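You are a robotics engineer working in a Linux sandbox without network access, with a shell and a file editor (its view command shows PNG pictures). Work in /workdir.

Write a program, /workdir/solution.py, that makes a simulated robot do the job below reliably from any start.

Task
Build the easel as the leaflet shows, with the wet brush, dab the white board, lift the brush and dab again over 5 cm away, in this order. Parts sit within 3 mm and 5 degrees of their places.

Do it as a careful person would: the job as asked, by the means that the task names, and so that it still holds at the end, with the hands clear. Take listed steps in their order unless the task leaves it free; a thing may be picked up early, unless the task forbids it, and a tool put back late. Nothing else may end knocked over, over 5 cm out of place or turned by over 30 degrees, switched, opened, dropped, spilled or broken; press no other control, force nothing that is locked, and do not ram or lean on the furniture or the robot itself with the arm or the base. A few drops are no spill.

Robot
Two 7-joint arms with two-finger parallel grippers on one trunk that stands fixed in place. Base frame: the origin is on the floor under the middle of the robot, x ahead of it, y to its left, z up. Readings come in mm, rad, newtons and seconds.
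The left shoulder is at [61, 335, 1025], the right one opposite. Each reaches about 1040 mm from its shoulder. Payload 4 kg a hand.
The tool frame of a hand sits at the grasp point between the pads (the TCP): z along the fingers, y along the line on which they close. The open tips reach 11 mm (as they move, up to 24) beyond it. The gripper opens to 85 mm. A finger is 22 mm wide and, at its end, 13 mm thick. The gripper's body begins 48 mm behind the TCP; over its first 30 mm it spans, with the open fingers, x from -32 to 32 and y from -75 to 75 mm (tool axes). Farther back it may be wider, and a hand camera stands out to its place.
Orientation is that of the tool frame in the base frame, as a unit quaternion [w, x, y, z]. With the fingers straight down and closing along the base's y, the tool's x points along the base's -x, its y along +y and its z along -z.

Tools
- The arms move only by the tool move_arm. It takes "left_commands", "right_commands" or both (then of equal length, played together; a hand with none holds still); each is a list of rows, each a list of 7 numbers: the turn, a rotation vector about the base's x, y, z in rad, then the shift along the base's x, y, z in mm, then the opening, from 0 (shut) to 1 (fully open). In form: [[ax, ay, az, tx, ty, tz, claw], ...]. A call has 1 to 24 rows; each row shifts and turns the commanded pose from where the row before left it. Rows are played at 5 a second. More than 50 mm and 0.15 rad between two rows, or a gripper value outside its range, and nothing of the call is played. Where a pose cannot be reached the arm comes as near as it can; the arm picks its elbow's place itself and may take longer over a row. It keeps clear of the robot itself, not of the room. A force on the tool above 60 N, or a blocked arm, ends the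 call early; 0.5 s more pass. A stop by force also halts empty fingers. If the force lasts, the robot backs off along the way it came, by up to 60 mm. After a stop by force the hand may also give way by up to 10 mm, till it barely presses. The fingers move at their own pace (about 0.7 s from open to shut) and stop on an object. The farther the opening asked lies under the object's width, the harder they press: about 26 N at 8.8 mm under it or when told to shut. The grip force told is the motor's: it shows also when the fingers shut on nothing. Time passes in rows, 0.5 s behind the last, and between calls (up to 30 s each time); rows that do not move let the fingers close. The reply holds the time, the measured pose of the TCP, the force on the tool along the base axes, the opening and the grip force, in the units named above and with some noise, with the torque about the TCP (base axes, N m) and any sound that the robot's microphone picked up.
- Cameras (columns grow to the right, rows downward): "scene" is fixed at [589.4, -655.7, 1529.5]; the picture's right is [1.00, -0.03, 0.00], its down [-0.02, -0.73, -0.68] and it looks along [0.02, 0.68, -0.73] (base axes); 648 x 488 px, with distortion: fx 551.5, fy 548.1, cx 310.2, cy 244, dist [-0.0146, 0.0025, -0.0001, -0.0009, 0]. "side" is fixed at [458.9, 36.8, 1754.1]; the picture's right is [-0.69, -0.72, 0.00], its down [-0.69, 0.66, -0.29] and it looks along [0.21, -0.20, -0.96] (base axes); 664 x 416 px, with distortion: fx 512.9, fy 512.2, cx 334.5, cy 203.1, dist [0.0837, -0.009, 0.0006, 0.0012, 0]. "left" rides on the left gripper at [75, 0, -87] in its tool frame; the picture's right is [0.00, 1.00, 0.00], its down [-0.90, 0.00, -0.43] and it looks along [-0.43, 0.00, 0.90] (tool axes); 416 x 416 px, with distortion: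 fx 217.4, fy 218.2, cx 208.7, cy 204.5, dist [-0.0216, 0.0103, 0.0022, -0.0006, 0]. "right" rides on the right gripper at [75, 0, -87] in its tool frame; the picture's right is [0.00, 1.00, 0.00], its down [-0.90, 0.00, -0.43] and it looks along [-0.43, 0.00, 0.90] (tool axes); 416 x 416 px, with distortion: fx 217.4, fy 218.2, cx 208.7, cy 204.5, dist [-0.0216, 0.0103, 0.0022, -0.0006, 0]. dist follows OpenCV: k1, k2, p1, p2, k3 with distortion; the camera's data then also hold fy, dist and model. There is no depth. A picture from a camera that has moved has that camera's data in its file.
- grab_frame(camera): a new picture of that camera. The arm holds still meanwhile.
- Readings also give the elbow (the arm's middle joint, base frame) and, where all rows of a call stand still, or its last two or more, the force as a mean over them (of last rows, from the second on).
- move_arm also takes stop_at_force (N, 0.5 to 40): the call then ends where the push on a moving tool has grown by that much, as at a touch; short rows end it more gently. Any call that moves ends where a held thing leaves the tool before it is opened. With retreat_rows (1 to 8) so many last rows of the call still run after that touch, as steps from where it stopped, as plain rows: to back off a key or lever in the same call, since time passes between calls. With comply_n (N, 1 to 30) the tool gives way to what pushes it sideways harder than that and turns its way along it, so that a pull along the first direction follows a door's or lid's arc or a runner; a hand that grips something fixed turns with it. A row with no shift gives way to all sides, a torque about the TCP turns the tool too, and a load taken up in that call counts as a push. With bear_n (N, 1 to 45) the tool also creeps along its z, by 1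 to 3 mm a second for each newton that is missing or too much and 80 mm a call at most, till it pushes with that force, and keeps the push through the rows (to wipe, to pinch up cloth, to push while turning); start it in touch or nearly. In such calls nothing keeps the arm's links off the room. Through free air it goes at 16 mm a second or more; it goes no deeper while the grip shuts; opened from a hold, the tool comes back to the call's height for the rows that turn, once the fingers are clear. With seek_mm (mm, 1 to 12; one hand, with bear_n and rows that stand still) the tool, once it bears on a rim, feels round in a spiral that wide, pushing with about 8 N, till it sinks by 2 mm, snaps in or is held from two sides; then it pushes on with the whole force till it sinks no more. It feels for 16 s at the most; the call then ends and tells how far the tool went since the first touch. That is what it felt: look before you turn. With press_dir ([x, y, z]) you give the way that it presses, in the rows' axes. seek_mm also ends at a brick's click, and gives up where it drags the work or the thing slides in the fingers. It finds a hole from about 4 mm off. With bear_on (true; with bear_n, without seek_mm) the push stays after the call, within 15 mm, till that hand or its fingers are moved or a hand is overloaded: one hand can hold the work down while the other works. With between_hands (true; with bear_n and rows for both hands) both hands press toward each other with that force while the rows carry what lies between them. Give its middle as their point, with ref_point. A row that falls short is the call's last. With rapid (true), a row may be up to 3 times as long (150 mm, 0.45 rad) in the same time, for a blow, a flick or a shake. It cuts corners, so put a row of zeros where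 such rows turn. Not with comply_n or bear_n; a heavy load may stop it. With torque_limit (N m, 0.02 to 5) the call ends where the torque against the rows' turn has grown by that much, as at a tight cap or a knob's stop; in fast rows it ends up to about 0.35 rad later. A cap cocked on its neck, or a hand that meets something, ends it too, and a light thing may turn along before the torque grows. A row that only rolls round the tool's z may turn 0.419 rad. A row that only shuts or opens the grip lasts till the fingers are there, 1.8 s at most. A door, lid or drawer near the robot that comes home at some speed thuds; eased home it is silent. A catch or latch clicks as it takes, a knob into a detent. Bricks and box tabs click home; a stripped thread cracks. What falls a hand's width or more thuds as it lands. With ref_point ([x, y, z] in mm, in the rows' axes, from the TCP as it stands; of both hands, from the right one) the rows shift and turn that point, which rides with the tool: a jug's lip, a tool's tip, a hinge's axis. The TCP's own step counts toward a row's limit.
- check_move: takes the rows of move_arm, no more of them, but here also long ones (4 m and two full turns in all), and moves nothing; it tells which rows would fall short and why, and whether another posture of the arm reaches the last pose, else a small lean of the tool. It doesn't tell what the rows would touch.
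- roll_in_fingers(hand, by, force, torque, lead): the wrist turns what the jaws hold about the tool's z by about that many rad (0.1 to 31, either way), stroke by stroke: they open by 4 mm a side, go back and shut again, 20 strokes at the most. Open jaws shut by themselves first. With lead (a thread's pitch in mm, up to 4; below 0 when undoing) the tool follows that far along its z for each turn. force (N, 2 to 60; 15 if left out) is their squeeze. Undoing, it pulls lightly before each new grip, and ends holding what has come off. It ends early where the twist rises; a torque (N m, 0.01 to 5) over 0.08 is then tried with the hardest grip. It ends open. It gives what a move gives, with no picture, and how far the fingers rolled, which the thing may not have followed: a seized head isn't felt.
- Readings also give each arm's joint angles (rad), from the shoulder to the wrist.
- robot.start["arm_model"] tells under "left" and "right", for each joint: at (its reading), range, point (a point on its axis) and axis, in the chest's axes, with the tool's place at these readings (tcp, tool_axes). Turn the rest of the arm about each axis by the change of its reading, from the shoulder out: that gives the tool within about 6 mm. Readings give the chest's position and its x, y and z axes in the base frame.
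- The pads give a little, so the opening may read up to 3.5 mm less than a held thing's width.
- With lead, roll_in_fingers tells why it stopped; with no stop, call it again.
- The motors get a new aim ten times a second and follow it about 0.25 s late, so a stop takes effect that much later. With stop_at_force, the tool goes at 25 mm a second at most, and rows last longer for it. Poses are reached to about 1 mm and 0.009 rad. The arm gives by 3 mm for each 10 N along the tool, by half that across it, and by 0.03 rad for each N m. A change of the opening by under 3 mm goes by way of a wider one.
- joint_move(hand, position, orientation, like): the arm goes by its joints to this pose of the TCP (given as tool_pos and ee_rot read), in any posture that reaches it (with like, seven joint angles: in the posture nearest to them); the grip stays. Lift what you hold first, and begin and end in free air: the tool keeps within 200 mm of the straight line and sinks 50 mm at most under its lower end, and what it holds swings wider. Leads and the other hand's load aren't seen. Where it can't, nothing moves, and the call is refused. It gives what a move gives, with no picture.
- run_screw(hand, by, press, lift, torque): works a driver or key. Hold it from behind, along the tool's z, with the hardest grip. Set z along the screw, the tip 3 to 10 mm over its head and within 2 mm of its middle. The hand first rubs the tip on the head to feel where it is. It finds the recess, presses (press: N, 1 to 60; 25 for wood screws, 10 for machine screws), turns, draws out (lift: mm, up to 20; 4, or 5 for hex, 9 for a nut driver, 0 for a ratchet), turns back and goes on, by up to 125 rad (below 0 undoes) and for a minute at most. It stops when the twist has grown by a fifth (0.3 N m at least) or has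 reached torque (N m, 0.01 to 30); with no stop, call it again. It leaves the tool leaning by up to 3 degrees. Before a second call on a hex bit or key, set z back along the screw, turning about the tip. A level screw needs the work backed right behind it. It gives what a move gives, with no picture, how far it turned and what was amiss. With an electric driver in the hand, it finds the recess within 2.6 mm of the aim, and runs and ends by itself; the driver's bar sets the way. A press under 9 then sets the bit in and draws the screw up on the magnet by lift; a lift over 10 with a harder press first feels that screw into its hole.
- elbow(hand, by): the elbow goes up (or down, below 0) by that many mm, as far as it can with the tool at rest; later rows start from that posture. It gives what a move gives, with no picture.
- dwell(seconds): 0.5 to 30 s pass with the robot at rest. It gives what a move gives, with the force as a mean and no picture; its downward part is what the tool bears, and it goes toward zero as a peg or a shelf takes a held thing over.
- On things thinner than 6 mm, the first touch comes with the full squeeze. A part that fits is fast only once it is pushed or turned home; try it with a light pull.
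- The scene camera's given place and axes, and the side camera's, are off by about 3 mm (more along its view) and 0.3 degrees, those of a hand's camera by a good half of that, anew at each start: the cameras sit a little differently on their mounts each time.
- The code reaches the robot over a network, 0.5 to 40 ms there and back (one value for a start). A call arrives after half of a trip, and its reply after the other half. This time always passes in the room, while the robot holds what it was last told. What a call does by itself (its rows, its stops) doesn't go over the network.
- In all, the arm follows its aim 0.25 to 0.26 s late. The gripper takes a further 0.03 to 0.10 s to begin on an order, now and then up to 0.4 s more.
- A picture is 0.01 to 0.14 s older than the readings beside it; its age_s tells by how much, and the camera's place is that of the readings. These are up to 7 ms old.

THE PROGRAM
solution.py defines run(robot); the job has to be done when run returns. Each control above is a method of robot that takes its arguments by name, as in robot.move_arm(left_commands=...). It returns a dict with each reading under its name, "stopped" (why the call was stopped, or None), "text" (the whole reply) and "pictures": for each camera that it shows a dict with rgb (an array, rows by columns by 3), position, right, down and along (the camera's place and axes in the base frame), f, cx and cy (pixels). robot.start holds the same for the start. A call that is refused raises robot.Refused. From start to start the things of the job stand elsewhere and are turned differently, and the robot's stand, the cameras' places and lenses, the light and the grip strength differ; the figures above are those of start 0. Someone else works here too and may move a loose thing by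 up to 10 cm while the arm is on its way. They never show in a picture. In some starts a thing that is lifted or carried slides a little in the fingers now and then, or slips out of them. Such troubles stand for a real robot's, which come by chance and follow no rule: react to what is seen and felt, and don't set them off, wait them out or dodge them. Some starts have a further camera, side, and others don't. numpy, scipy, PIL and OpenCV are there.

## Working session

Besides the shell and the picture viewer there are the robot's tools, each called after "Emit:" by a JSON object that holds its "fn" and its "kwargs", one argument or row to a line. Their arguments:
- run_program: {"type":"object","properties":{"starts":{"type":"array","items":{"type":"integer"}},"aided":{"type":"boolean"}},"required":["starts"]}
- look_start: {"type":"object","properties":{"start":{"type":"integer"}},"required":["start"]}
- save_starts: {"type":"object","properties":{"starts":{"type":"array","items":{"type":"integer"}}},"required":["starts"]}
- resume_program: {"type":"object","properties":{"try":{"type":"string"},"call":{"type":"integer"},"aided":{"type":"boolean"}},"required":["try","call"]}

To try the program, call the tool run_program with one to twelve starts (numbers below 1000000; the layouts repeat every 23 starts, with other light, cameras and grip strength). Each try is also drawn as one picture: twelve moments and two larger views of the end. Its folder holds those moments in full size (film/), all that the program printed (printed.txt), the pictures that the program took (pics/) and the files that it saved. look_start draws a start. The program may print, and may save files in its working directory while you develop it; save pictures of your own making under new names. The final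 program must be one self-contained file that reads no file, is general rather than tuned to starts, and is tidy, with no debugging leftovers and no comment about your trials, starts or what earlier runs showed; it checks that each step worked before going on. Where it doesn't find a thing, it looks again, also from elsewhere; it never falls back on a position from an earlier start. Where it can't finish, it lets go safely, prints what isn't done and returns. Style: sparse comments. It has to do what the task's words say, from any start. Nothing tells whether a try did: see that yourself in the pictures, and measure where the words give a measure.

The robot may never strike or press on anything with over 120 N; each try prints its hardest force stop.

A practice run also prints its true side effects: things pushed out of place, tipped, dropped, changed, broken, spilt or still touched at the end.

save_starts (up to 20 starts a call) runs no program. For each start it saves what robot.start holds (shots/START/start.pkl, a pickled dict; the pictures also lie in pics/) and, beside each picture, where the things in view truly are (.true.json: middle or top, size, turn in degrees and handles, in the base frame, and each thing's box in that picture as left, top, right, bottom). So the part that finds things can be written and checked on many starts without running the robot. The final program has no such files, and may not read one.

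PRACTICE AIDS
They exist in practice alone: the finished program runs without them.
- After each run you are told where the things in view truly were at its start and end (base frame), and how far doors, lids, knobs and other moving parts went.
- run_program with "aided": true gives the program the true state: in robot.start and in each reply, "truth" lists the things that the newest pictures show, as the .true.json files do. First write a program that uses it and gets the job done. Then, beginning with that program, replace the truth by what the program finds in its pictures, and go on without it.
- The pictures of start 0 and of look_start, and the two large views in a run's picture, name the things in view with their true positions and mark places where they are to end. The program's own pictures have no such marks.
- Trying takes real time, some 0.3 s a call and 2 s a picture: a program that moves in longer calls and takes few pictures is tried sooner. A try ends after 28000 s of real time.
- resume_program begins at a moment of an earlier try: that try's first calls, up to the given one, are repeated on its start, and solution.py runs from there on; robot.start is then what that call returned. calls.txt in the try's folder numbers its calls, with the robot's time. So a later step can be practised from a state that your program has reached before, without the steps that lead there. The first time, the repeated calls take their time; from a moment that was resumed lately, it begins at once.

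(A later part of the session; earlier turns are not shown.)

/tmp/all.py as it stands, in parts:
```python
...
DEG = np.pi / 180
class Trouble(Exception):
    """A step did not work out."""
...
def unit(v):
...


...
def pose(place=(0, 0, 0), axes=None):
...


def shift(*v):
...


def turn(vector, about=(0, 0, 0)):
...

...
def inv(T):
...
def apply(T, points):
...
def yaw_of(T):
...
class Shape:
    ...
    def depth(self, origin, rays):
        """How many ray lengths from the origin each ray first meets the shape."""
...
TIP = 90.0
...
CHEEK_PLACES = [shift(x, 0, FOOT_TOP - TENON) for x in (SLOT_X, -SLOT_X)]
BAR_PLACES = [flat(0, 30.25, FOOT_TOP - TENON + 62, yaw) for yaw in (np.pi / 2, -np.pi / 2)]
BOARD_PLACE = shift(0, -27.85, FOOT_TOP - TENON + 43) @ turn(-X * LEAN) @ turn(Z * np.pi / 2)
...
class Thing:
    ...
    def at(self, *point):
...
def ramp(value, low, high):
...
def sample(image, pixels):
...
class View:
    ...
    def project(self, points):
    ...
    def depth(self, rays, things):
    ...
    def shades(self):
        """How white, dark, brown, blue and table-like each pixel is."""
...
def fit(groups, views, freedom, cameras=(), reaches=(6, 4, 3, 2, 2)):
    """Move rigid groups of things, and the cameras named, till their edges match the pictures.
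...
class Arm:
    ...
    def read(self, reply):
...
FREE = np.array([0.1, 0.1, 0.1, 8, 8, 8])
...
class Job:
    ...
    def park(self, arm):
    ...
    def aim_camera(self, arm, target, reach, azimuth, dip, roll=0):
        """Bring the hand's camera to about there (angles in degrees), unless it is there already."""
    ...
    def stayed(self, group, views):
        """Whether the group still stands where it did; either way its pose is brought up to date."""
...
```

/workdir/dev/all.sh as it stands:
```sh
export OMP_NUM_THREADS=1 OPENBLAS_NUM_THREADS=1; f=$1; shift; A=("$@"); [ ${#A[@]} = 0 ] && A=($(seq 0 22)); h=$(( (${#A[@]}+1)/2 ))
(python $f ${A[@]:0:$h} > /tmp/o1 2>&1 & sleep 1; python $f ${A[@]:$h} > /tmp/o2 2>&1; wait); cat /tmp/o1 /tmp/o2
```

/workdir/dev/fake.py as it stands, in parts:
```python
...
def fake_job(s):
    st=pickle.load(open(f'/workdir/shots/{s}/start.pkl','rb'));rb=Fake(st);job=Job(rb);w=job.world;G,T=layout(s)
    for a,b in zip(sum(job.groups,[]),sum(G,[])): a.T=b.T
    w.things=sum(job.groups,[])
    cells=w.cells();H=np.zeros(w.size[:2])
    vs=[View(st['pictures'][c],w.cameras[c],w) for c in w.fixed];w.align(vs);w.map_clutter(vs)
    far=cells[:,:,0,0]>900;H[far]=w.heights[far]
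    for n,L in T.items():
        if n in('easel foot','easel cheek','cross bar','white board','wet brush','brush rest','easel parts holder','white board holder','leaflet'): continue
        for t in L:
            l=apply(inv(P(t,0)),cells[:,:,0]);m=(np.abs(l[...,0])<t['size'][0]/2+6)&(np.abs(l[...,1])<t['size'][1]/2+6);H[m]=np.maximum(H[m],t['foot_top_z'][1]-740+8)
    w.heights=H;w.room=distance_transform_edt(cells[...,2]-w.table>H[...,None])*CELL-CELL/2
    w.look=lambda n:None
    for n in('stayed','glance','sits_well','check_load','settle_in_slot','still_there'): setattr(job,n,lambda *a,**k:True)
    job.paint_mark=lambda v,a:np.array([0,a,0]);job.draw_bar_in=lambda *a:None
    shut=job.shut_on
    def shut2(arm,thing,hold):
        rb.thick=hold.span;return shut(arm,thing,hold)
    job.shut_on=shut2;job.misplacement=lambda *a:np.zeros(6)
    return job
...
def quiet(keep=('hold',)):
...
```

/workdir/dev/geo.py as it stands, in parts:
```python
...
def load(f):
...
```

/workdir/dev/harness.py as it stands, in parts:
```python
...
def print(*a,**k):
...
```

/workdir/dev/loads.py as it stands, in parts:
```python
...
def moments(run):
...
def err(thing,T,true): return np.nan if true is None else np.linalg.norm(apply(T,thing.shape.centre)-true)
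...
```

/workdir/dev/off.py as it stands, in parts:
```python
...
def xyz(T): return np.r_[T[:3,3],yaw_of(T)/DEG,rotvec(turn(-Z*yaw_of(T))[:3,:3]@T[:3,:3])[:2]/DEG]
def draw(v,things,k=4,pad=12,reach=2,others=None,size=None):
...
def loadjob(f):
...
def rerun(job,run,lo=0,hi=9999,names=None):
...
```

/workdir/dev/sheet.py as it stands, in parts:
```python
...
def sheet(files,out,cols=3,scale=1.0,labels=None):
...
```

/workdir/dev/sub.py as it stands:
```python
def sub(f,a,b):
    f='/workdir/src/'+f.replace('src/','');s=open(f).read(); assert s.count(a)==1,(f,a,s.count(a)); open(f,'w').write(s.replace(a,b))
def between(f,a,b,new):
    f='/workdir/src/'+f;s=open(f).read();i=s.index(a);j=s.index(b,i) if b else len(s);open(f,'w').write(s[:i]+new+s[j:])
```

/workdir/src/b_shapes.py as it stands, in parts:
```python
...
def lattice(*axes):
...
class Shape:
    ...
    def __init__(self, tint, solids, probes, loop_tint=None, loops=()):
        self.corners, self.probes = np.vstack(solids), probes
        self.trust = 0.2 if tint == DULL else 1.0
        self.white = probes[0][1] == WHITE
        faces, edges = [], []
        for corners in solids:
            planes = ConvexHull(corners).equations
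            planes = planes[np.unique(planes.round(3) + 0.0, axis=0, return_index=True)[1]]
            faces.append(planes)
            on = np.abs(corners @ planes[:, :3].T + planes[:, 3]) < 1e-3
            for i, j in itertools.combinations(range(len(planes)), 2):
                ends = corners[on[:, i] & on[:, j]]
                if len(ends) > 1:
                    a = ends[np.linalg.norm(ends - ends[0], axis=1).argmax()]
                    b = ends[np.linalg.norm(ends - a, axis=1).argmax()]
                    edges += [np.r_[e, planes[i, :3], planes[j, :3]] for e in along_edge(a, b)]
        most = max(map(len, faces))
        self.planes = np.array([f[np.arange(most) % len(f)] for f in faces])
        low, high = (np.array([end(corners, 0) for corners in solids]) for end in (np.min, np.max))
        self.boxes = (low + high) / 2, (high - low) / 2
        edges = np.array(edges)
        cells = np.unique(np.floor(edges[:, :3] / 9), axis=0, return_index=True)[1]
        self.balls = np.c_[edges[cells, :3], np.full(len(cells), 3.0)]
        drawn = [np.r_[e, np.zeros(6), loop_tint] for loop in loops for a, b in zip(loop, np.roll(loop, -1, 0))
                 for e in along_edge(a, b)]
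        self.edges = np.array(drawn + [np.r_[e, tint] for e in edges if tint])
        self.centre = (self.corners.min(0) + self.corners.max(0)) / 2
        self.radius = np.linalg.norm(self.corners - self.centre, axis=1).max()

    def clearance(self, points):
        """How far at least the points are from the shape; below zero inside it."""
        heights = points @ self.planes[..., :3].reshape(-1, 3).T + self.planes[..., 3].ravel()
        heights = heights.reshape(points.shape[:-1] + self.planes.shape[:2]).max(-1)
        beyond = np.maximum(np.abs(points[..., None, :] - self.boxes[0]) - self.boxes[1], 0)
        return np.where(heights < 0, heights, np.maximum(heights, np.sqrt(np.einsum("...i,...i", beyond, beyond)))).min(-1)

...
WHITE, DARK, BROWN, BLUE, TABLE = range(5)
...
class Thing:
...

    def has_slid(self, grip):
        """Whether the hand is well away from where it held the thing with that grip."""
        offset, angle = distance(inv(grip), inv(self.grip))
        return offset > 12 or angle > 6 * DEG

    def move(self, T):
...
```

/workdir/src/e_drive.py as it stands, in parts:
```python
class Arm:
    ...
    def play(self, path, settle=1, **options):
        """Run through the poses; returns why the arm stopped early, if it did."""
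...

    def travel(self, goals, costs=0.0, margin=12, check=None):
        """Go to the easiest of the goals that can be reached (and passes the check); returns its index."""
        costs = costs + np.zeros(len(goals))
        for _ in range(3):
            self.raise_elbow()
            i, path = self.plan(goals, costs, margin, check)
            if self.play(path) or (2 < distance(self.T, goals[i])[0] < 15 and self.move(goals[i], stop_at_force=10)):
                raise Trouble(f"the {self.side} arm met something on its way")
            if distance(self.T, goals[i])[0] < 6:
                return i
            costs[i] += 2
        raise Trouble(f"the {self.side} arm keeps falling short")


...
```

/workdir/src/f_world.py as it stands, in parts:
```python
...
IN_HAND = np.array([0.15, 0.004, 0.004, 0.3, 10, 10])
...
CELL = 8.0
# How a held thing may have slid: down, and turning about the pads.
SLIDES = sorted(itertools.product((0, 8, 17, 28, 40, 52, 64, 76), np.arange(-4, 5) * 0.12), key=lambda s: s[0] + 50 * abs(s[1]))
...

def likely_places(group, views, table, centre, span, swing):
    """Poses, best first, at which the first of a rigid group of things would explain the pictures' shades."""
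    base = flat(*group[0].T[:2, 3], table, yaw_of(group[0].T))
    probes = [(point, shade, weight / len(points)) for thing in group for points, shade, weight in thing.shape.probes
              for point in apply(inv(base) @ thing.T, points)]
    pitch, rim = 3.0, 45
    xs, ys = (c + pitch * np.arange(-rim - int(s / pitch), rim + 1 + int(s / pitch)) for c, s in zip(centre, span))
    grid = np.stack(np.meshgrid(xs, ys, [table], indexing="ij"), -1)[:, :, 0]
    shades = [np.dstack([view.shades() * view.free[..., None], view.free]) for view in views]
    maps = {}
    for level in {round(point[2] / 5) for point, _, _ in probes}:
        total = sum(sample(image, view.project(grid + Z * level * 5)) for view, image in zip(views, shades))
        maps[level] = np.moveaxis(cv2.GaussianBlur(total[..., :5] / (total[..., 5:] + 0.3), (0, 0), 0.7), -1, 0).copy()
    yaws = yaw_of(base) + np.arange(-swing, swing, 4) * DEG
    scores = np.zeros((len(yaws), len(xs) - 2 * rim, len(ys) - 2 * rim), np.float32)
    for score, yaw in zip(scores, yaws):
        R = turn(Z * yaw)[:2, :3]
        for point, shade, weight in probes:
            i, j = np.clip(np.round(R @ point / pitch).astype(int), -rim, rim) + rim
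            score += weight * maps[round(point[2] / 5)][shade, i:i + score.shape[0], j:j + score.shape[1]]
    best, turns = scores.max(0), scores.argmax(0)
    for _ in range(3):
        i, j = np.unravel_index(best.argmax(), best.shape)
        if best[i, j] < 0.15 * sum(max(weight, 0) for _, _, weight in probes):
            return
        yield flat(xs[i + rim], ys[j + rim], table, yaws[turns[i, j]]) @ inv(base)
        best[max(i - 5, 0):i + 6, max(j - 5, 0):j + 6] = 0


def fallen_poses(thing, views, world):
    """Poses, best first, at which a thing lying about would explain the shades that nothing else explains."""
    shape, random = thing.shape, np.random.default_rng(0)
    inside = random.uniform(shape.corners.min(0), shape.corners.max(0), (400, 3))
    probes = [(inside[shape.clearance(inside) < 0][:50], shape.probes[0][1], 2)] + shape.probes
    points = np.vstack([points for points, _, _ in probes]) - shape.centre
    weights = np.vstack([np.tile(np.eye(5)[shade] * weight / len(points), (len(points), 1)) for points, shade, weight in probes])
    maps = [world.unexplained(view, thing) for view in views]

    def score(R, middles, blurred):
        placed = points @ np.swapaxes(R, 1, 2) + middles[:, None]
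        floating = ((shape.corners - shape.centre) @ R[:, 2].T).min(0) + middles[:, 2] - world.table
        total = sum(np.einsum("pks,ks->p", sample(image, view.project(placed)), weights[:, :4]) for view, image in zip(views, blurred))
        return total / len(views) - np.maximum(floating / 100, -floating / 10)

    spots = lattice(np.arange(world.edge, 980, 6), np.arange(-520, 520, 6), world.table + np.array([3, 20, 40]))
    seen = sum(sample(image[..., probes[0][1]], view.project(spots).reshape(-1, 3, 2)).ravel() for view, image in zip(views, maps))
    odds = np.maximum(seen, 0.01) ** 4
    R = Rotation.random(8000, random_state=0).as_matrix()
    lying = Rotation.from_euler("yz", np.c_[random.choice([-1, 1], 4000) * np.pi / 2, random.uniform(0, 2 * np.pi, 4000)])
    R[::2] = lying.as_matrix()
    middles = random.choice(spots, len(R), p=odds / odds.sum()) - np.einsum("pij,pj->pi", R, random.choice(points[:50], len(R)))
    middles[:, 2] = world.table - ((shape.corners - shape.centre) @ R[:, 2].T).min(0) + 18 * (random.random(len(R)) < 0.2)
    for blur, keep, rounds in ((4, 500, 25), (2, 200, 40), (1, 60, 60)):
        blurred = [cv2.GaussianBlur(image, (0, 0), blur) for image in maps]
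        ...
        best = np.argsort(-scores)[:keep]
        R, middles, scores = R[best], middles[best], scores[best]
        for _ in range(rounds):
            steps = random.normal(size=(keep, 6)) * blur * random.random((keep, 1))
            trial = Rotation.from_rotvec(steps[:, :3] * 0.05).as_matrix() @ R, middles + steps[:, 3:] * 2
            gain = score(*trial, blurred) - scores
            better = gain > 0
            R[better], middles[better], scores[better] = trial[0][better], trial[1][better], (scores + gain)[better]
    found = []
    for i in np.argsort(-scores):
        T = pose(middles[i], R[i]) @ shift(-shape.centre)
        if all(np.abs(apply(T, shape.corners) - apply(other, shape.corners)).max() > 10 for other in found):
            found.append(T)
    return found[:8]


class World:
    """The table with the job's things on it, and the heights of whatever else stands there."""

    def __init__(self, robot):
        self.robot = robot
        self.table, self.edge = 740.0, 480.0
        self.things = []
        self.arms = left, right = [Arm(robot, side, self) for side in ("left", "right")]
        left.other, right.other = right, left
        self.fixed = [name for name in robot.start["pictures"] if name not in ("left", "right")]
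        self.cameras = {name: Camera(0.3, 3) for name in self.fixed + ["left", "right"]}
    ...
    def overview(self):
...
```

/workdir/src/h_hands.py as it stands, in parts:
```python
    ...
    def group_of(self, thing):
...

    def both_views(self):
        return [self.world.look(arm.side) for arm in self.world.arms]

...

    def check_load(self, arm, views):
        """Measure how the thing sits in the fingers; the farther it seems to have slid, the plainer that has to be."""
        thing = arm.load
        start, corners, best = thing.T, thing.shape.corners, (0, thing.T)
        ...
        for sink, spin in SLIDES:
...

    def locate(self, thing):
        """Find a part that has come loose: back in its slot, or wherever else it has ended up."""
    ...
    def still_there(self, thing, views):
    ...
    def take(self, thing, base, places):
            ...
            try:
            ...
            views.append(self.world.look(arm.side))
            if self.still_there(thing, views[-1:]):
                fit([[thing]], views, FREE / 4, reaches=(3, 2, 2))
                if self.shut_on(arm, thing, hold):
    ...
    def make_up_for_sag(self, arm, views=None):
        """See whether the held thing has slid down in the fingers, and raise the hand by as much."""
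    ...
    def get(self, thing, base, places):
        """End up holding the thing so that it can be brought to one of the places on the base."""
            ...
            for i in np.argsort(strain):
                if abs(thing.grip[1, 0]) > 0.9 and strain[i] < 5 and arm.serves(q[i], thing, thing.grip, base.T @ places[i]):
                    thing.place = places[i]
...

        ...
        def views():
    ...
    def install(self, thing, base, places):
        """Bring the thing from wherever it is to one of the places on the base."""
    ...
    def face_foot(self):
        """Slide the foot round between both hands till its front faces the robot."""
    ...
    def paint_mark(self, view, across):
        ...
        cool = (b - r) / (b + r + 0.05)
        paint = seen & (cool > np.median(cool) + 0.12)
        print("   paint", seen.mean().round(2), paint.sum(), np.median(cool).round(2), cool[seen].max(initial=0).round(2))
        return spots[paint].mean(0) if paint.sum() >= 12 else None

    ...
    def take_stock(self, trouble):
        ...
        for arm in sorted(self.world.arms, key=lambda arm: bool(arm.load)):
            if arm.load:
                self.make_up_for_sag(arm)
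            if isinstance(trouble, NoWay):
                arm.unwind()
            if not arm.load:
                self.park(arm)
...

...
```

View /workdir/out/p.png

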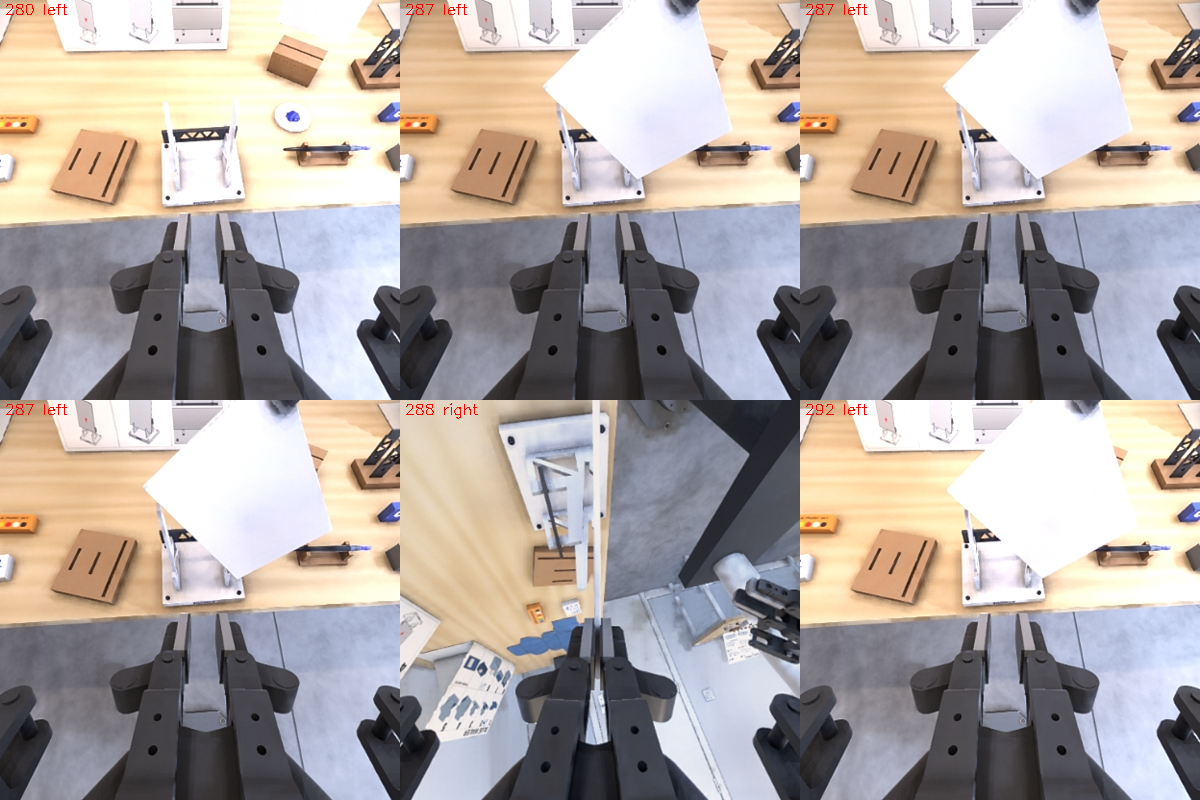

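```bash
cd /workdir && python dev/path.py 041_start45 176 196 | cut -c1-100 | awk '{printf "%s %s %s %s; ", $1,$2,$3,$4}'; cat > /tmp/a.py <<'EOF'
exec(open('/workdir/dev/off.py').read())
job=loadjob('041_start45/state_c1.pkl');V,log=rerun(job,'041_start45',177,192,('left',))
ims=[]
for v in V[:2]:
    for a,T in v.hands.items(): a.T=T
    print(v.i,fit([[job.bar]],[v],FREE/4,reaches=(3,2,2)),job.bar.matches)
    ims.append(draw(v,[job.bar,job.tray],size=600))
sheet(ims,'/workdir/out/p.png',2)
EOF
python /tmp/a.py; for r in 041_start44:125 041_start48:174 041_start42:177; do python dev/path.py ${r%:*} $((${r#*:}-2)) ${r#*:} | cut -c1-120; done
```

```text
176 grab_frame {'camera': 'side'}; 177 grab_frame {'camera': 'scene'}; 178 grab_frame {'camera': 'side'}; 179 move_arm left 24; 180 move_arm left 6; 181 grab_frame {'camera': 'left'}; 182 move_arm left 12; 183 grab_frame {'camera': 'scene'}; 184 grab_frame {'camera': 'side'}; 185 move_arm right 24; 186 move_arm right 12; 187 move_arm left 15; 188 move_arm left 1; 189 move_arm right 24; 190 move_arm right 7; 191 grab_frame {'camera': 'left'}; 192 grab_frame {'camera': 'scene'}; 193 grab_frame {'camera': 'side'}; 194 move_arm left 15; 195 elbow right 1; 196 move_arm right 24; 181 0.7439399345229702 [(69.9303538451592, np.float64(94.0))]
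191 0.17533106653802638 [(16.130458121498428, np.float64(92.0))]
123 grab_frame {'camera': 'side'} []
124 move_arm left 3 {'stop_at_force': 15} t 292.5 [677. 291. 938.] z [ 0.47 -0.4  -0.79] w 4.9 F [0.3, 0.1, -0.3] None
125 move_arm left 13 {} t 296.6 [610. 198. 935.] z [ 0.45 -0.22 -0.86] w 0.0 F [0.4, 0.7, 1.2] stopped in row 8 (left ha
172 grab_frame {'camera': 'scene'} []
173 grab_frame {'camera': 'side'} []
174 move_arm left 8 {} t 393.1 [568.  52. 878.] z [ 0.6  -0.09 -0.79] w 0.0 F [-1.3, -3.8, -0.6] stopped in row 8 (left 
175 grab_frame {'camera': 'scene'} []
176 grab_frame {'camera': 'side'} []
177 move_arm left 16 {} t 336.4 [686. 214. 873.] z [ 0.05 -0.01 -1.  ] w 0.1 F [0.2, -2.2, 0.8] stopped in row 8 (left h
```

View /workdir/out/p.png

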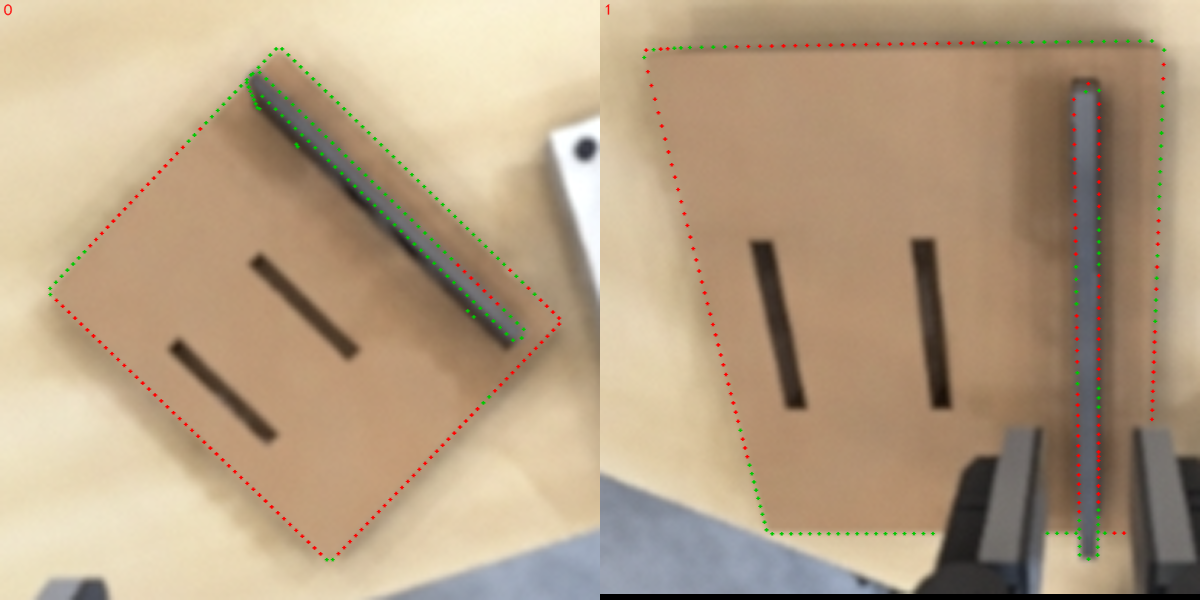

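```bash
cd /workdir && cat > /tmp/e.py <<'EOF'
import sys;sys.path.insert(0,'/workdir/dev')
from sub import *
between('f_world.py','# How a held thing may have slid','\n\ndef likely_places','')
sub('f_world.py','def fallen_poses(','''def distinct(poses, shape, count):
    found = []
    for T in poses:
        if len(found) < count and all(shape.apart(T, other) > 10 for other in found):
            found.append(T)
    return found


def slid_poses(thing, views):
    """Poses to try for a held thing: as it was, a little slid, then wherever between the pads its shade shows."""
    hand, grip, shape, pitch = thing.holder.T, thing.grip, thing.shape, 2.5
    for sink, spin in itertools.product((0, 8, 17), (0, 0.12, -0.12)):
        yield shift(-Z * sink) @ hand @ turn(Y * spin, Z * 14) @ grip
    if not thing.pinched():
        return
    n = int(shape.radius / pitch) + 6
    steps = pitch * np.arange(-2 * n, 2 * n + 1)
    plane = lattice(steps, 0, steps + 10).reshape(len(steps), -1, 3)
    shown = np.zeros(plane.shape[:2], np.float32)
    for view in views:
        facing = abs(unit(apply(inv(hand), view.T[:3, 3]))[1])
        shade = (view.shades()[..., shape.shade] - 0.5) * view.free
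        shown += ramp(facing, 0.1, 0.4) * sample(shade, view.project(apply(hand, plane)))
    plane, found = plane[n:-n, n:-n], []
    for spin in np.arange(-1.6, 1.6, 5 / shape.radius):
        centred = turn(Y * spin) @ shift(-apply(grip, shape.centre) * (1, 0, 1)) @ grip
        solid = np.float32(shape.clearance(apply(inv(centred), plane - Z * 10)) < 0)
        scores = cv2.matchTemplate(shown, solid - 0.9 * cv2.blur(solid, (9, 9)), cv2.TM_CCORR)
        scores[cv2.dilate(solid, np.ones((11, 13)))[::-1, ::-1] == 0] = -np.inf
        for _ in range(3):
            i, j = np.unravel_index(scores.argmax(), scores.shape)
            found.append((scores[i, j], hand @ shift(plane[i, j]) @ centred))
            scores[max(i - 4, 0):i + 5, max(j - 4, 0):j + 5] = -np.inf
    yield from distinct([T for _, T in sorted(found, key=lambda pair: -pair[0])], shape, 20)


def fallen_poses(''')
between('f_world.py','''    found = []
    for i in np.argsort(-scores):''','\n\nclass World','''    return distinct([pose(middles[i], R[i]) @ shift(-shape.centre) for i in np.argsort(-scores)], shape, 8)
''')
s=open('/workdir/src/f_world.py').read().replace('shape.probes[0][1]','shape.shade').replace('image[..., probes[0][1]]','image[..., shape.shade]');open('/workdir/src/f_world.py','w').write(s)
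sub('b_shapes.py','self.white = probes[0][1] == WHITE','self.shade = probes[0][1]\n        self.white = self.shade == WHITE')
sub('b_shapes.py','''    def clearance(self, points):''','''    def apart(self, A, B):
        """The farthest that a corner moves from one pose to the other."""
        return np.linalg.norm(apply(A, self.corners) - apply(B, self.corners), axis=1).max()

    def clearance(self, points):''')
sub('b_shapes.py','''    def has_slid(''','''    def pinched(self):
        """Whether it is held by its two faces rather than by its rim."""
        return abs(self.grip[1, 0]) > 0.9

    def has_slid(''')
sub('h_hands.py','abs(thing.grip[1, 0]) > 0.9 and strain','thing.pinched() and strain')
between('h_hands.py','    def check_load(','    def locate(','''    def measure_grip(self, thing, views):
        """Fit a held thing to the pictures; the farther it seems to have slid, the plainer that has to be."""
        start = thing.T
        best = 0, start
        for i, T in enumerate(slid_poses(thing, views)):
            thing.move(T)
            share = fit([[thing]], views, IN_HAND if thing.pinched() else FREE, reaches=(6, 4, 3, 2, 2))
            score = np.sum(thing.matches, 0) @ (1, -0.3) - 0.3 * min(thing.shape.apart(thing.T, start), 60) - 12 * (i > 0)
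            if score > best[0]:
                best = score, thing.T
                if share > 0.62:
                    break
        thing.move(best[1])
        print("   load", thing.name, round(best[0]), i, round(share, 2), xyz(inv(start) @ thing.T))
        return best[0] > 0

    def check_load(self, arm, views):
        if not self.measure_grip(arm.load, views) and not self.measure_grip(arm.load, views + self.world.overview()):
            raise Trouble(f"the {arm.load.name} is not seen in the fingers")

''')
sub('h_hands.py','''            if self.still_there(thing, views[-1:]):
''','''            if not group or self.stayed(group, views[-1:]):
''')
EOF
python /tmp/e.py
cat > dev/loads3.py <<'EOF'
# measure_grip from deliberately wrong priors
exec(open('/workdir/dev/loads.py').read().split("if __name__")[0])
_p=print;print=lambda *a,**k:None
rnd=np.random.default_rng(1)
for run in sys.argv[1:]:
    out=[];t0=time.time();ok=0;k=0
    for job,arm,thing,V,true,s in moments(run):
        k+=1
        if k>26: break
        if true is None or not thing.pinched(): continue
        T0=thing.T;seen=job.measure_grip(thing,V);e=err(thing,thing.T,true);good=thing.T
        if not seen or e>4.5 or err(thing,T0,true)>10: out.append(f'REAL {s["n"]} {thing.name[-5:]} {err(thing,T0,true):.0f}>{e:.0f} {seen}')
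        if e>4.5: continue
        big=dict(cheek=60,board=70,brush=15).get(thing.name,12);a=rnd.uniform(0,6.3)
        thing.move(arm.T@shift(np.array([np.cos(a),0,np.sin(a)])*rnd.uniform(0,big))@turn(Y*rnd.uniform(-.9,.9),Z*14)@thing.grip)
        d0=thing.shape.apart(thing.T,good);seen=job.measure_grip(thing,V);d=thing.shape.apart(thing.T,good)
        if d<5: ok+=1
        else: out.append(f'{s["n"]} {thing.name[-5:]}{len(V)} {d0:.0f}>{d:.0f}{"!" if seen else ""}')
    _p(run,f'{time.time()-t0:.0f}s ok {ok}',*out,sep='; ',flush=True)
EOF
bash dev/all.sh dev/loads3.py 041_start41 041_start48 041_start44 041_start39 041_start45 040_start29 041_start55 041_start51
```

```text
041_start41; 102s ok 25; 246 s bar2 12>8!; REAL 288 board 64>1 True; REAL 293 board 67>1 True; REAL 298 board 69>2 True; REAL 304 board 76>0 True; REAL 310 board 77>1 True; REAL 314 board 77>2 True; REAL 318 board 77>1 True; REAL 324 board 77>1 True; REAL 330 board 74>1 True; REAL 334 board 74>1 True; REAL 338 board 74>1 True; REAL 344 board 72>1 True; REAL 353 board 70>2 True; REAL 362 board 63>1 True; REAL 368 board 62>1 True
041_start48; 64s ok 12; 239 cheek2 22>22; 244 cheek2 24>24!; REAL 315 board 44>1 True; 319 board2 86>19!; 325 board2 126>15!; REAL 372 brush 2>5 True; REAL 377 brush 5>5 True
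041_start44; 61s ok 14; 99 cheek2 84>84; REAL 123 cheek 26>1 True; 191 cheek2 81>15!; 291 brush2 59>6!
041_start39; 41s ok 15; 266 brush2 58>10!; 275 brush3 67>34!; 280 brush3 54>32!
041_start45; 56s ok 19; 670 brush4 11>12!; 681 brush2 57>8!; 704 brush4 50>5!; 717 brush2 17>8!; 724 brush2 26>9!; 731 brush2 50>6!; 738 brush2 63>5!
040_start29; 31s ok 16; REAL 118 cheek 84>1 True; REAL 122 cheek 12>1 True; 230 brush2 47>6!
041_start55; 62s ok 14; 319 brush4 76>12!; 339 brush3 77>33!; 344 brush3 39>8!
041_start51; 42s ok 13; 186 s bar2 20>6!; 244 brush2 75>6!; 251 brush2 59>6!; 265 brush3 51>51
```

```bash
cd /workdir && sed -i 's/                if share > 0.62:/                if share > 0.75:/' src/h_hands.py && cat > /tmp/a.py <<'EOF'
exec(open('/workdir/dev/off.py').read())
tiles=[]
for d in sorted(glob.glob('/workdir/runs/04[01]*')):
    run=os.path.basename(d)
    if not os.path.exists(d+'/state_d0.pkl'): continue
    job=loadjob(run+'/state_d0.pkl');m={l.split()[1]:int(l.split()[3]) for l in open(d+'/debug.txt') if l.startswith('== ')}
    side=job.brush.holder.other.side;V,log=rerun(job,run,m['board'],min(m.get('d1',9999),m['d0']+8),(side,))
    V=[v for v in V if np.linalg.norm(v.T[:3,3]-job.foot.T[:3,3])<480 and np.linalg.norm(v.hands[job.brush.holder][:3,3]-job.foot.T[:3,3])<260]
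    a=[v for v in V if v.i<=m['d0']];b=[v for v in V if v.i>m['d0']];out=[];row=[]
    for v,ac in ((a[0],-35),(a[1],-35),(b[0],35),(b[1],35)):
        steps=np.arange(-12,12.1,.5);P=apply(job.foot.T@BOARD_PLACE,lattice(-2.3,ac+steps,90+steps));seen=np.isinf(v.depth(P-v.T[:3,3],[job.brush]))
        c=sample(v.rgb,v.project(P));r,g,b_=c.T;cool=(b_-r)/(b_+r+.05);k=np.where(seen,r,9).argmin()
        out.append(f'{r[k]/np.median(r):.2f}/{cool[k]-np.median(cool):+.2f}');row.append(cv2.resize(np.uint8(np.clip(c*v.camera.table_colour,0,255)).reshape(49,49,3)[::-1,:,::-1].transpose(1,0,2)*seen.reshape(49,49,1)[::-1].transpose(1,0,2).astype(np.uint8),(60,60)))
    print(run[-2:],*out,end=' | ');tiles.append(np.vstack(row))
cv2.imwrite('/workdir/out/p.png',np.hstack(tiles))
EOF
python /tmp/a.py
```

```text
23 0.89/-0.01 0.99/+0.00 0.98/+0.00 0.29/+0.32 | Traceback (most recent call last):
  File "/tmp/a.py", line 10, in <module>
    for v,ac in ((a[0],-35),(a[1],-35),(b[0],35),(b[1],35)):
                                        ~^^^
IndexError: list index out of range
```

View /workdir/out/p.png

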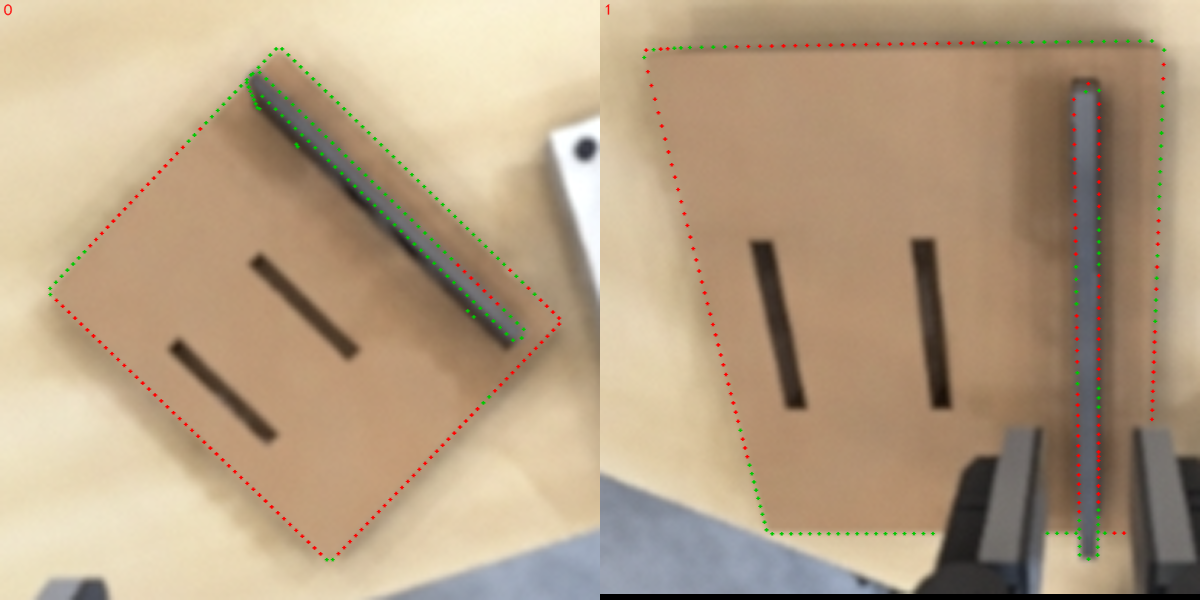

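```bash
cd /workdir && python - <<'EOF'
s=open('/tmp/a.py').read()
s=s.replace("    V=[v for v in V if np.linalg.norm(v.T[:3,3]-job.foot.T[:3,3])<480 and np.linalg.norm(v.hands[job.brush.holder][:3,3]-job.foot.T[:3,3])<260]\n","    V=[v for v in V if np.linalg.norm(apply(v.hands[job.brush.holder]@job.brush.grip,(0,TIP,0))-job.board.at(0,0,90))<70]\n")
open('/tmp/a.py','w').write(s)
EOF
python /tmp/a.py
```

```text
23 0.99/+0.00 0.65/+0.09 0.98/+0.00 0.29/+0.32 | Traceback (most recent call last):
  File "/tmp/a.py", line 10, in <module>
    for v,ac in ((a[0],-35),(a[1],-35),(b[0],35),(b[1],35)):
                                                  ~^^^
IndexError: list index out of range
```

View /workdir/out/p.png

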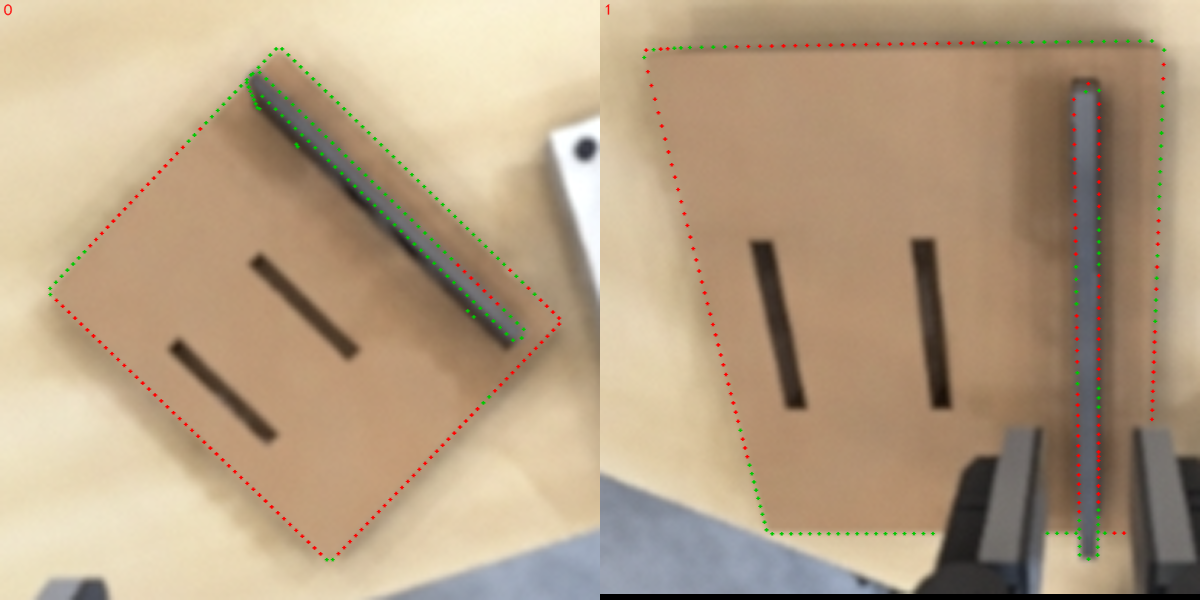

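```bash
cd /workdir && sed -i "s/min(m.get('d1',9999),m\['d0'\]+8)/min(m.get('d1',9999),m['d0']+25)/" /tmp/a.py && python /tmp/a.py
```

```text
23 0.99/+0.00 0.65/+0.09 0.98/+0.00 0.29/+0.32 | 24 0.96/+0.00 0.26/+0.32 nan/+0.00 0.95/-0.00 | 27 0.98/+0.00 0.32/+0.27 nan/+0.00 0.96/+0.00 | 29 0.99/+0.00 0.37/+0.23 0.97/+0.00 0.15/+0.50 | 32 0.97/+0.01 0.32/+0.28 0.97/+0.00 0.12/+0.51 | 33 0.97/+0.00 0.59/+0.13 0.97/+0.01 0.34/+0.29 | 34 0.98/+0.01 0.25/+0.34 0.97/+0.00 0.18/+0.41 | 35 0.95/+0.00 0.16/+0.41 0.97/+0.00 0.10/+0.60 | 37 0.97/+0.00 0.96/+0.01 0.96/+0.00 0.12/+0.52 | 39 0.97/+0.00 0.13/+0.47 0.95/+0.01 0.14/+0.52 | 42 0.96/+0.00 0.27/+0.33 0.96/+0.00 0.14/+0.49 | 43 0.96/-0.00 0.98/+0.00 0.97/+0.01 0.97/+0.01 | 44 0.97/+0.00 0.17/+0.41 0.97/+0.01 0.12/+0.52 | 45 0.99/+0.00 0.72/+0.08 0.98/+0.00 0.70/+0.09 | 48 0.98/+0.00 0.34/+0.26 0.97/+0.01 0.31/+0.26 | 49 0.97/-0.00 0.26/+0.34 0.97/+0.01 0.19/+0.52 | 51 0.98/+0.00 0.17/+0.41 0.97/+0.00 0.10/+0.55 | 55 0.94/+0.01 0.54/+0.16 0.94/+0.01 0.37/+0.27 | 58 0.95/+0.01 0.20/+0.40 0.91/+0.01 0.11/+0.56 | /tmp/a.py:13: RuntimeWarning: invalid value encountered in scalar divide
  out.append(f'{r[k]/np.median(r):.2f}/{cool[k]-np.median(cool):+.2f}');row.append(cv2.resize(np.uint8(np.clip(c*v.camera.table_colour,0,255)).reshape(49,49,3)[::-1,:,::-1].transpose(1,0,2)*seen.reshape(49,49,1)[::-1].transpose(1,0,2).astype(np.uint8),(60,60)))
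```

```bash
cd /workdir && cat > /tmp/e.py <<'EOF'
import sys;sys.path.insert(0,'/workdir/dev')
from sub import *
sub('h_hands.py','paint = seen & (cool > np.median(cool) + 0.12)','paint = seen & (r < 0.85 * np.median(r)) & (cool > np.median(cool) + 0.04)')
sub('h_hands.py','paint.sum() >= 12','paint.sum() >= 8')
sub('e_drive.py','''            if self.play(path) or (2 <''','''            if self.run_along(path) or (2 <''')
sub('e_drive.py','''    def travel(''','''    def run_along(self, path):
        """Play the path; a held thing may have slid, so it goes the last stretch gently."""
        far = np.linalg.norm(np.array(path)[:, :3, 3] - path[-1][:3, 3], axis=1) > 100
        if not self.load:
            return self.play(path)
        n = np.flatnonzero(far).max(initial=-1) + 1
        return (n and self.play(path[:n], settle=0)) or self.play(path[n:], stop_at_force=5)

    def travel(''')
sub('h_hands.py','''            if arm.load:
                self.make_up_for_sag(arm)
''','''            if arm.load:
                with suppress(NoWay):
                    self.face(arm.other, arm.load)
                self.make_up_for_sag(arm)
''')
sub('h_hands.py','''    def both_views(self):''','''    def face(self, arm, thing):
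        """Turn the hand's camera on one face of the thing in the other hand."""
        middle, normal = thing.at(thing.shape.centre), thing.holder.T[:3, 1]
        toward = normal * np.sign(normal @ (middle - arm.chain.shoulder)) + 0.6 * unit(middle - arm.chain.shoulder)
        self.aim_camera(arm, middle, 330, np.arctan2(toward[1], toward[0]) / DEG, 40)

    def both_views(self):''')
EOF
python /tmp/e.py
cat > dev/carry.py <<'EOF'
# the board's carry in each layout: height, tilt, lever
exec(open('/workdir/dev/fake.py').read());quiet(())
for s in map(int,sys.argv[1:]):
    job=fake_job(s);w=job.world;t0=time.time();out=[]
    for a in w.arms: job.park(a)
    job.face_foot()
    for t,p in zip(job.cheeks+[job.bar],CHEEK_PLACES+BAR_PLACES[:1]): job.group_of(t).remove(t);t.T=job.foot.T@p;job.easel.append(t)
    ra=Arm.run_along
    def spy(a,path):
        if a.load:
            P=np.array(path)@a.load.grip;c=(P@np.r_[a.load.shape.centre,1])[:,:3];pad=(np.array(path)@(0,0,14,1))[:,:3]
            lever=np.abs(np.sum(np.cross(c-pad,Z)*np.array(path)[:,:3,1],1))
            out.append(f'{a.side} rows {len(path)} z {c[:,2].max():.0f} x {c[:,0].min():.0f} tilt {np.arccos(P[:,2,2].min())/DEG:.0f} lever {lever.max():.0f} hold {apply(inv(a.load.grip),(0,0,0)).round()} twist {(yaw_of(job.block.T)-y0)/DEG:.0f} q {a.q}')
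        return ra(a,path)
    Arm.run_along=spy;y0=yaw_of(job.block.T)
    try: job.install(job.board,job.foot,[BOARD_PLACE])
    except Trouble as e: out.append(f'FAIL {e}')
    Arm.run_along=ra
    print(s,job.board.home and job.block.T[:2,3].round(),round(y0/DEG),*out,flush=True)
EOF
sed -i "s/'check_load','settle_in_slot'/'check_load','measure_grip','settle_in_slot'/" dev/fake.py; bash dev/all.sh dev/carry.py
```

```text
0 [ 841. -190.] -3 right rows 19 z 940 x 549 tilt 26 lever 68 hold [  0. -79. 100.] twist -14 q [-0.35  1.29 -0.67  0.46 -0.23  1.34  1.49]
1 [839. -41.] -5 right rows 20 z 1064 x 602 tilt 15 lever 68 hold [ -0. -79. 100.] twist -11 q [ 0.02  1.16  0.15  0.64 -1.04  1.28 -1.53]
2 [ 809. -154.] -4 right rows 18 z 1079 x 571 tilt 15 lever 68 hold [  0. -79. 100.] twist -8 q [-0.29  1.2  -0.39  0.59 -0.52  1.35 -1.52]
3 [ 824. -146.] -28 right rows 18 z 1038 x 576 tilt 15 lever 68 hold [  0. -79. 100.] twist 0 q [-0.1   0.95  0.13  1.09 -1.11  1.08 -1.34]
4 [ 843. -146.] -8 right rows 19 z 963 x 563 tilt 29 lever 68 hold [ -0. -79. 100.] twist -11 q [-0.14  1.15  0.11  0.66 -1.    1.33 -1.47]
5 [ 805. -140.] 0 right rows 19 z 1061 x 580 tilt 15 lever 68 hold [ -0. -79. 100.] twist -11 q [-0.23  1.18 -0.22  0.6  -0.68  1.38 -1.47]
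6 [ 800. -193.] 5 left rows 20 z 1056 x 592 tilt 15 lever 68 hold [  0.  79. 100.] twist 8 q [ 0.3   1.2  -0.05  0.54 -0.8   1.04 -1.81]
7 [ 840. -238.] -21 right rows 18 z 1038 x 566 tilt 15 lever 68 hold [ -0. -79. 100.] twist -4 q [-0.21  1.1   0.25  0.78 -1.13  1.36 -1.38]
8 [ 823. -279.] -36 right rows 20 z 940 x 557 tilt 15 lever 68 hold [ -0. -79. 100.] twist 0 q [-0.36  0.93 -0.04  1.14 -0.98  1.03  1.81]
9 [ 854. -189.] -3 right rows 18 z 940 x 583 tilt 28 lever 68 hold [ -0. -79. 100.] twist -17 q [-0.28  1.22 -0.27  0.52 -0.63  1.32 -1.58]
10 [ 806. -225.] -18 right rows 18 z 1038 x 578 tilt 15 lever 68 hold [  0. -79. 100.] twist 0 q [-0.23  1.1   0.2   0.76 -1.07  1.44 -1.32]
11 [ 818. -227.] -22 right rows 21 z 963 x 553 tilt 25 lever 68 hold [ -0. -79. 100.] twist 0 q [-0.34  1.08 -0.13  0.82 -0.8   1.25 -1.41]
12 [ 893. -163.] 35 left rows 23 z 1125 x 607 tilt 15 lever 69 hold [  0.  79. 100.] twist 0 q [ 0.17  1.24 -0.72  0.61  0.19  0.66  0.67]
13 [ 829. -160.] 5 left rows 19 z 1051 x 546 tilt 15 lever 66 hold [ -0.  79. 100.] twist 8 q [ 0.04  1.34 -0.7   0.59 -0.49  0.9  -1.63]
14 [816.  36.] -3 right rows 16 z 1049 x 616 tilt 15 lever 68 hold [ -0. -79. 100.] twist -8 q [ 0.03  1.19 -0.18  0.58 -0.72  1.2  -1.64]
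15 [ 847. -246.] -3 right rows 18 z 1038 x 560 tilt 15 lever 68 hold [  0. -79. 100.] twist -17 q [-0.32  1.25 -0.08  0.43 -0.8   1.46 -1.53]
16 [831. -15.] 34 left rows 17 z 1084 x 616 tilt 15 lever 69 hold [  0.  79. 100.] twist 0 q [-0.14  0.99 -0.62  1.19 -0.33  0.47  1.16]
17 [ 819. -272.] 16 left rows 22 z 1058 x 572 tilt 15 lever 66 hold [ -0.  79. 100.] twist 4 q [ 0.3   1.24 -0.31  0.71 -0.99  0.66 -1.56]
18 [ 850. -281.] -21 right rows 18 z 1038 x 559 tilt 15 lever 68 hold [ -0. -79. 100.] twist -4 q [-0.29  1.18  0.22  0.59 -1.09  1.44 -1.44]
19 [ 844. -113.] -10 right rows 19 z 940 x 574 tilt 27 lever 68 hold [  0. -79. 100.] twist -8 q [-0.14  1.16 -0.07  0.64 -0.84  1.26 -1.53]
20 [ 839. -179.] 1 right rows 19 z 946 x 565 tilt 28 lever 68 hold [  0. -79. 100.] twist -17 q [-0.3   1.26 -0.45  0.45 -0.45  1.37 -1.6 ]
21 [ 804. -129.] 15 left rows 17 z 1084 x 574 tilt 15 lever 68 hold [ -0.  79. 100.] twist 0 q [ 0.36  1.12  0.42  0.75 -1.3   1.16 -1.58]
22 [ 871. -253.] -28 right rows 18 z 1038 x 621 tilt 15 lever 68 hold [ -0. -79. 100.] twist -4 q [-0.25  1.08  0.11  0.8  -1.03  1.2  -1.47]
```

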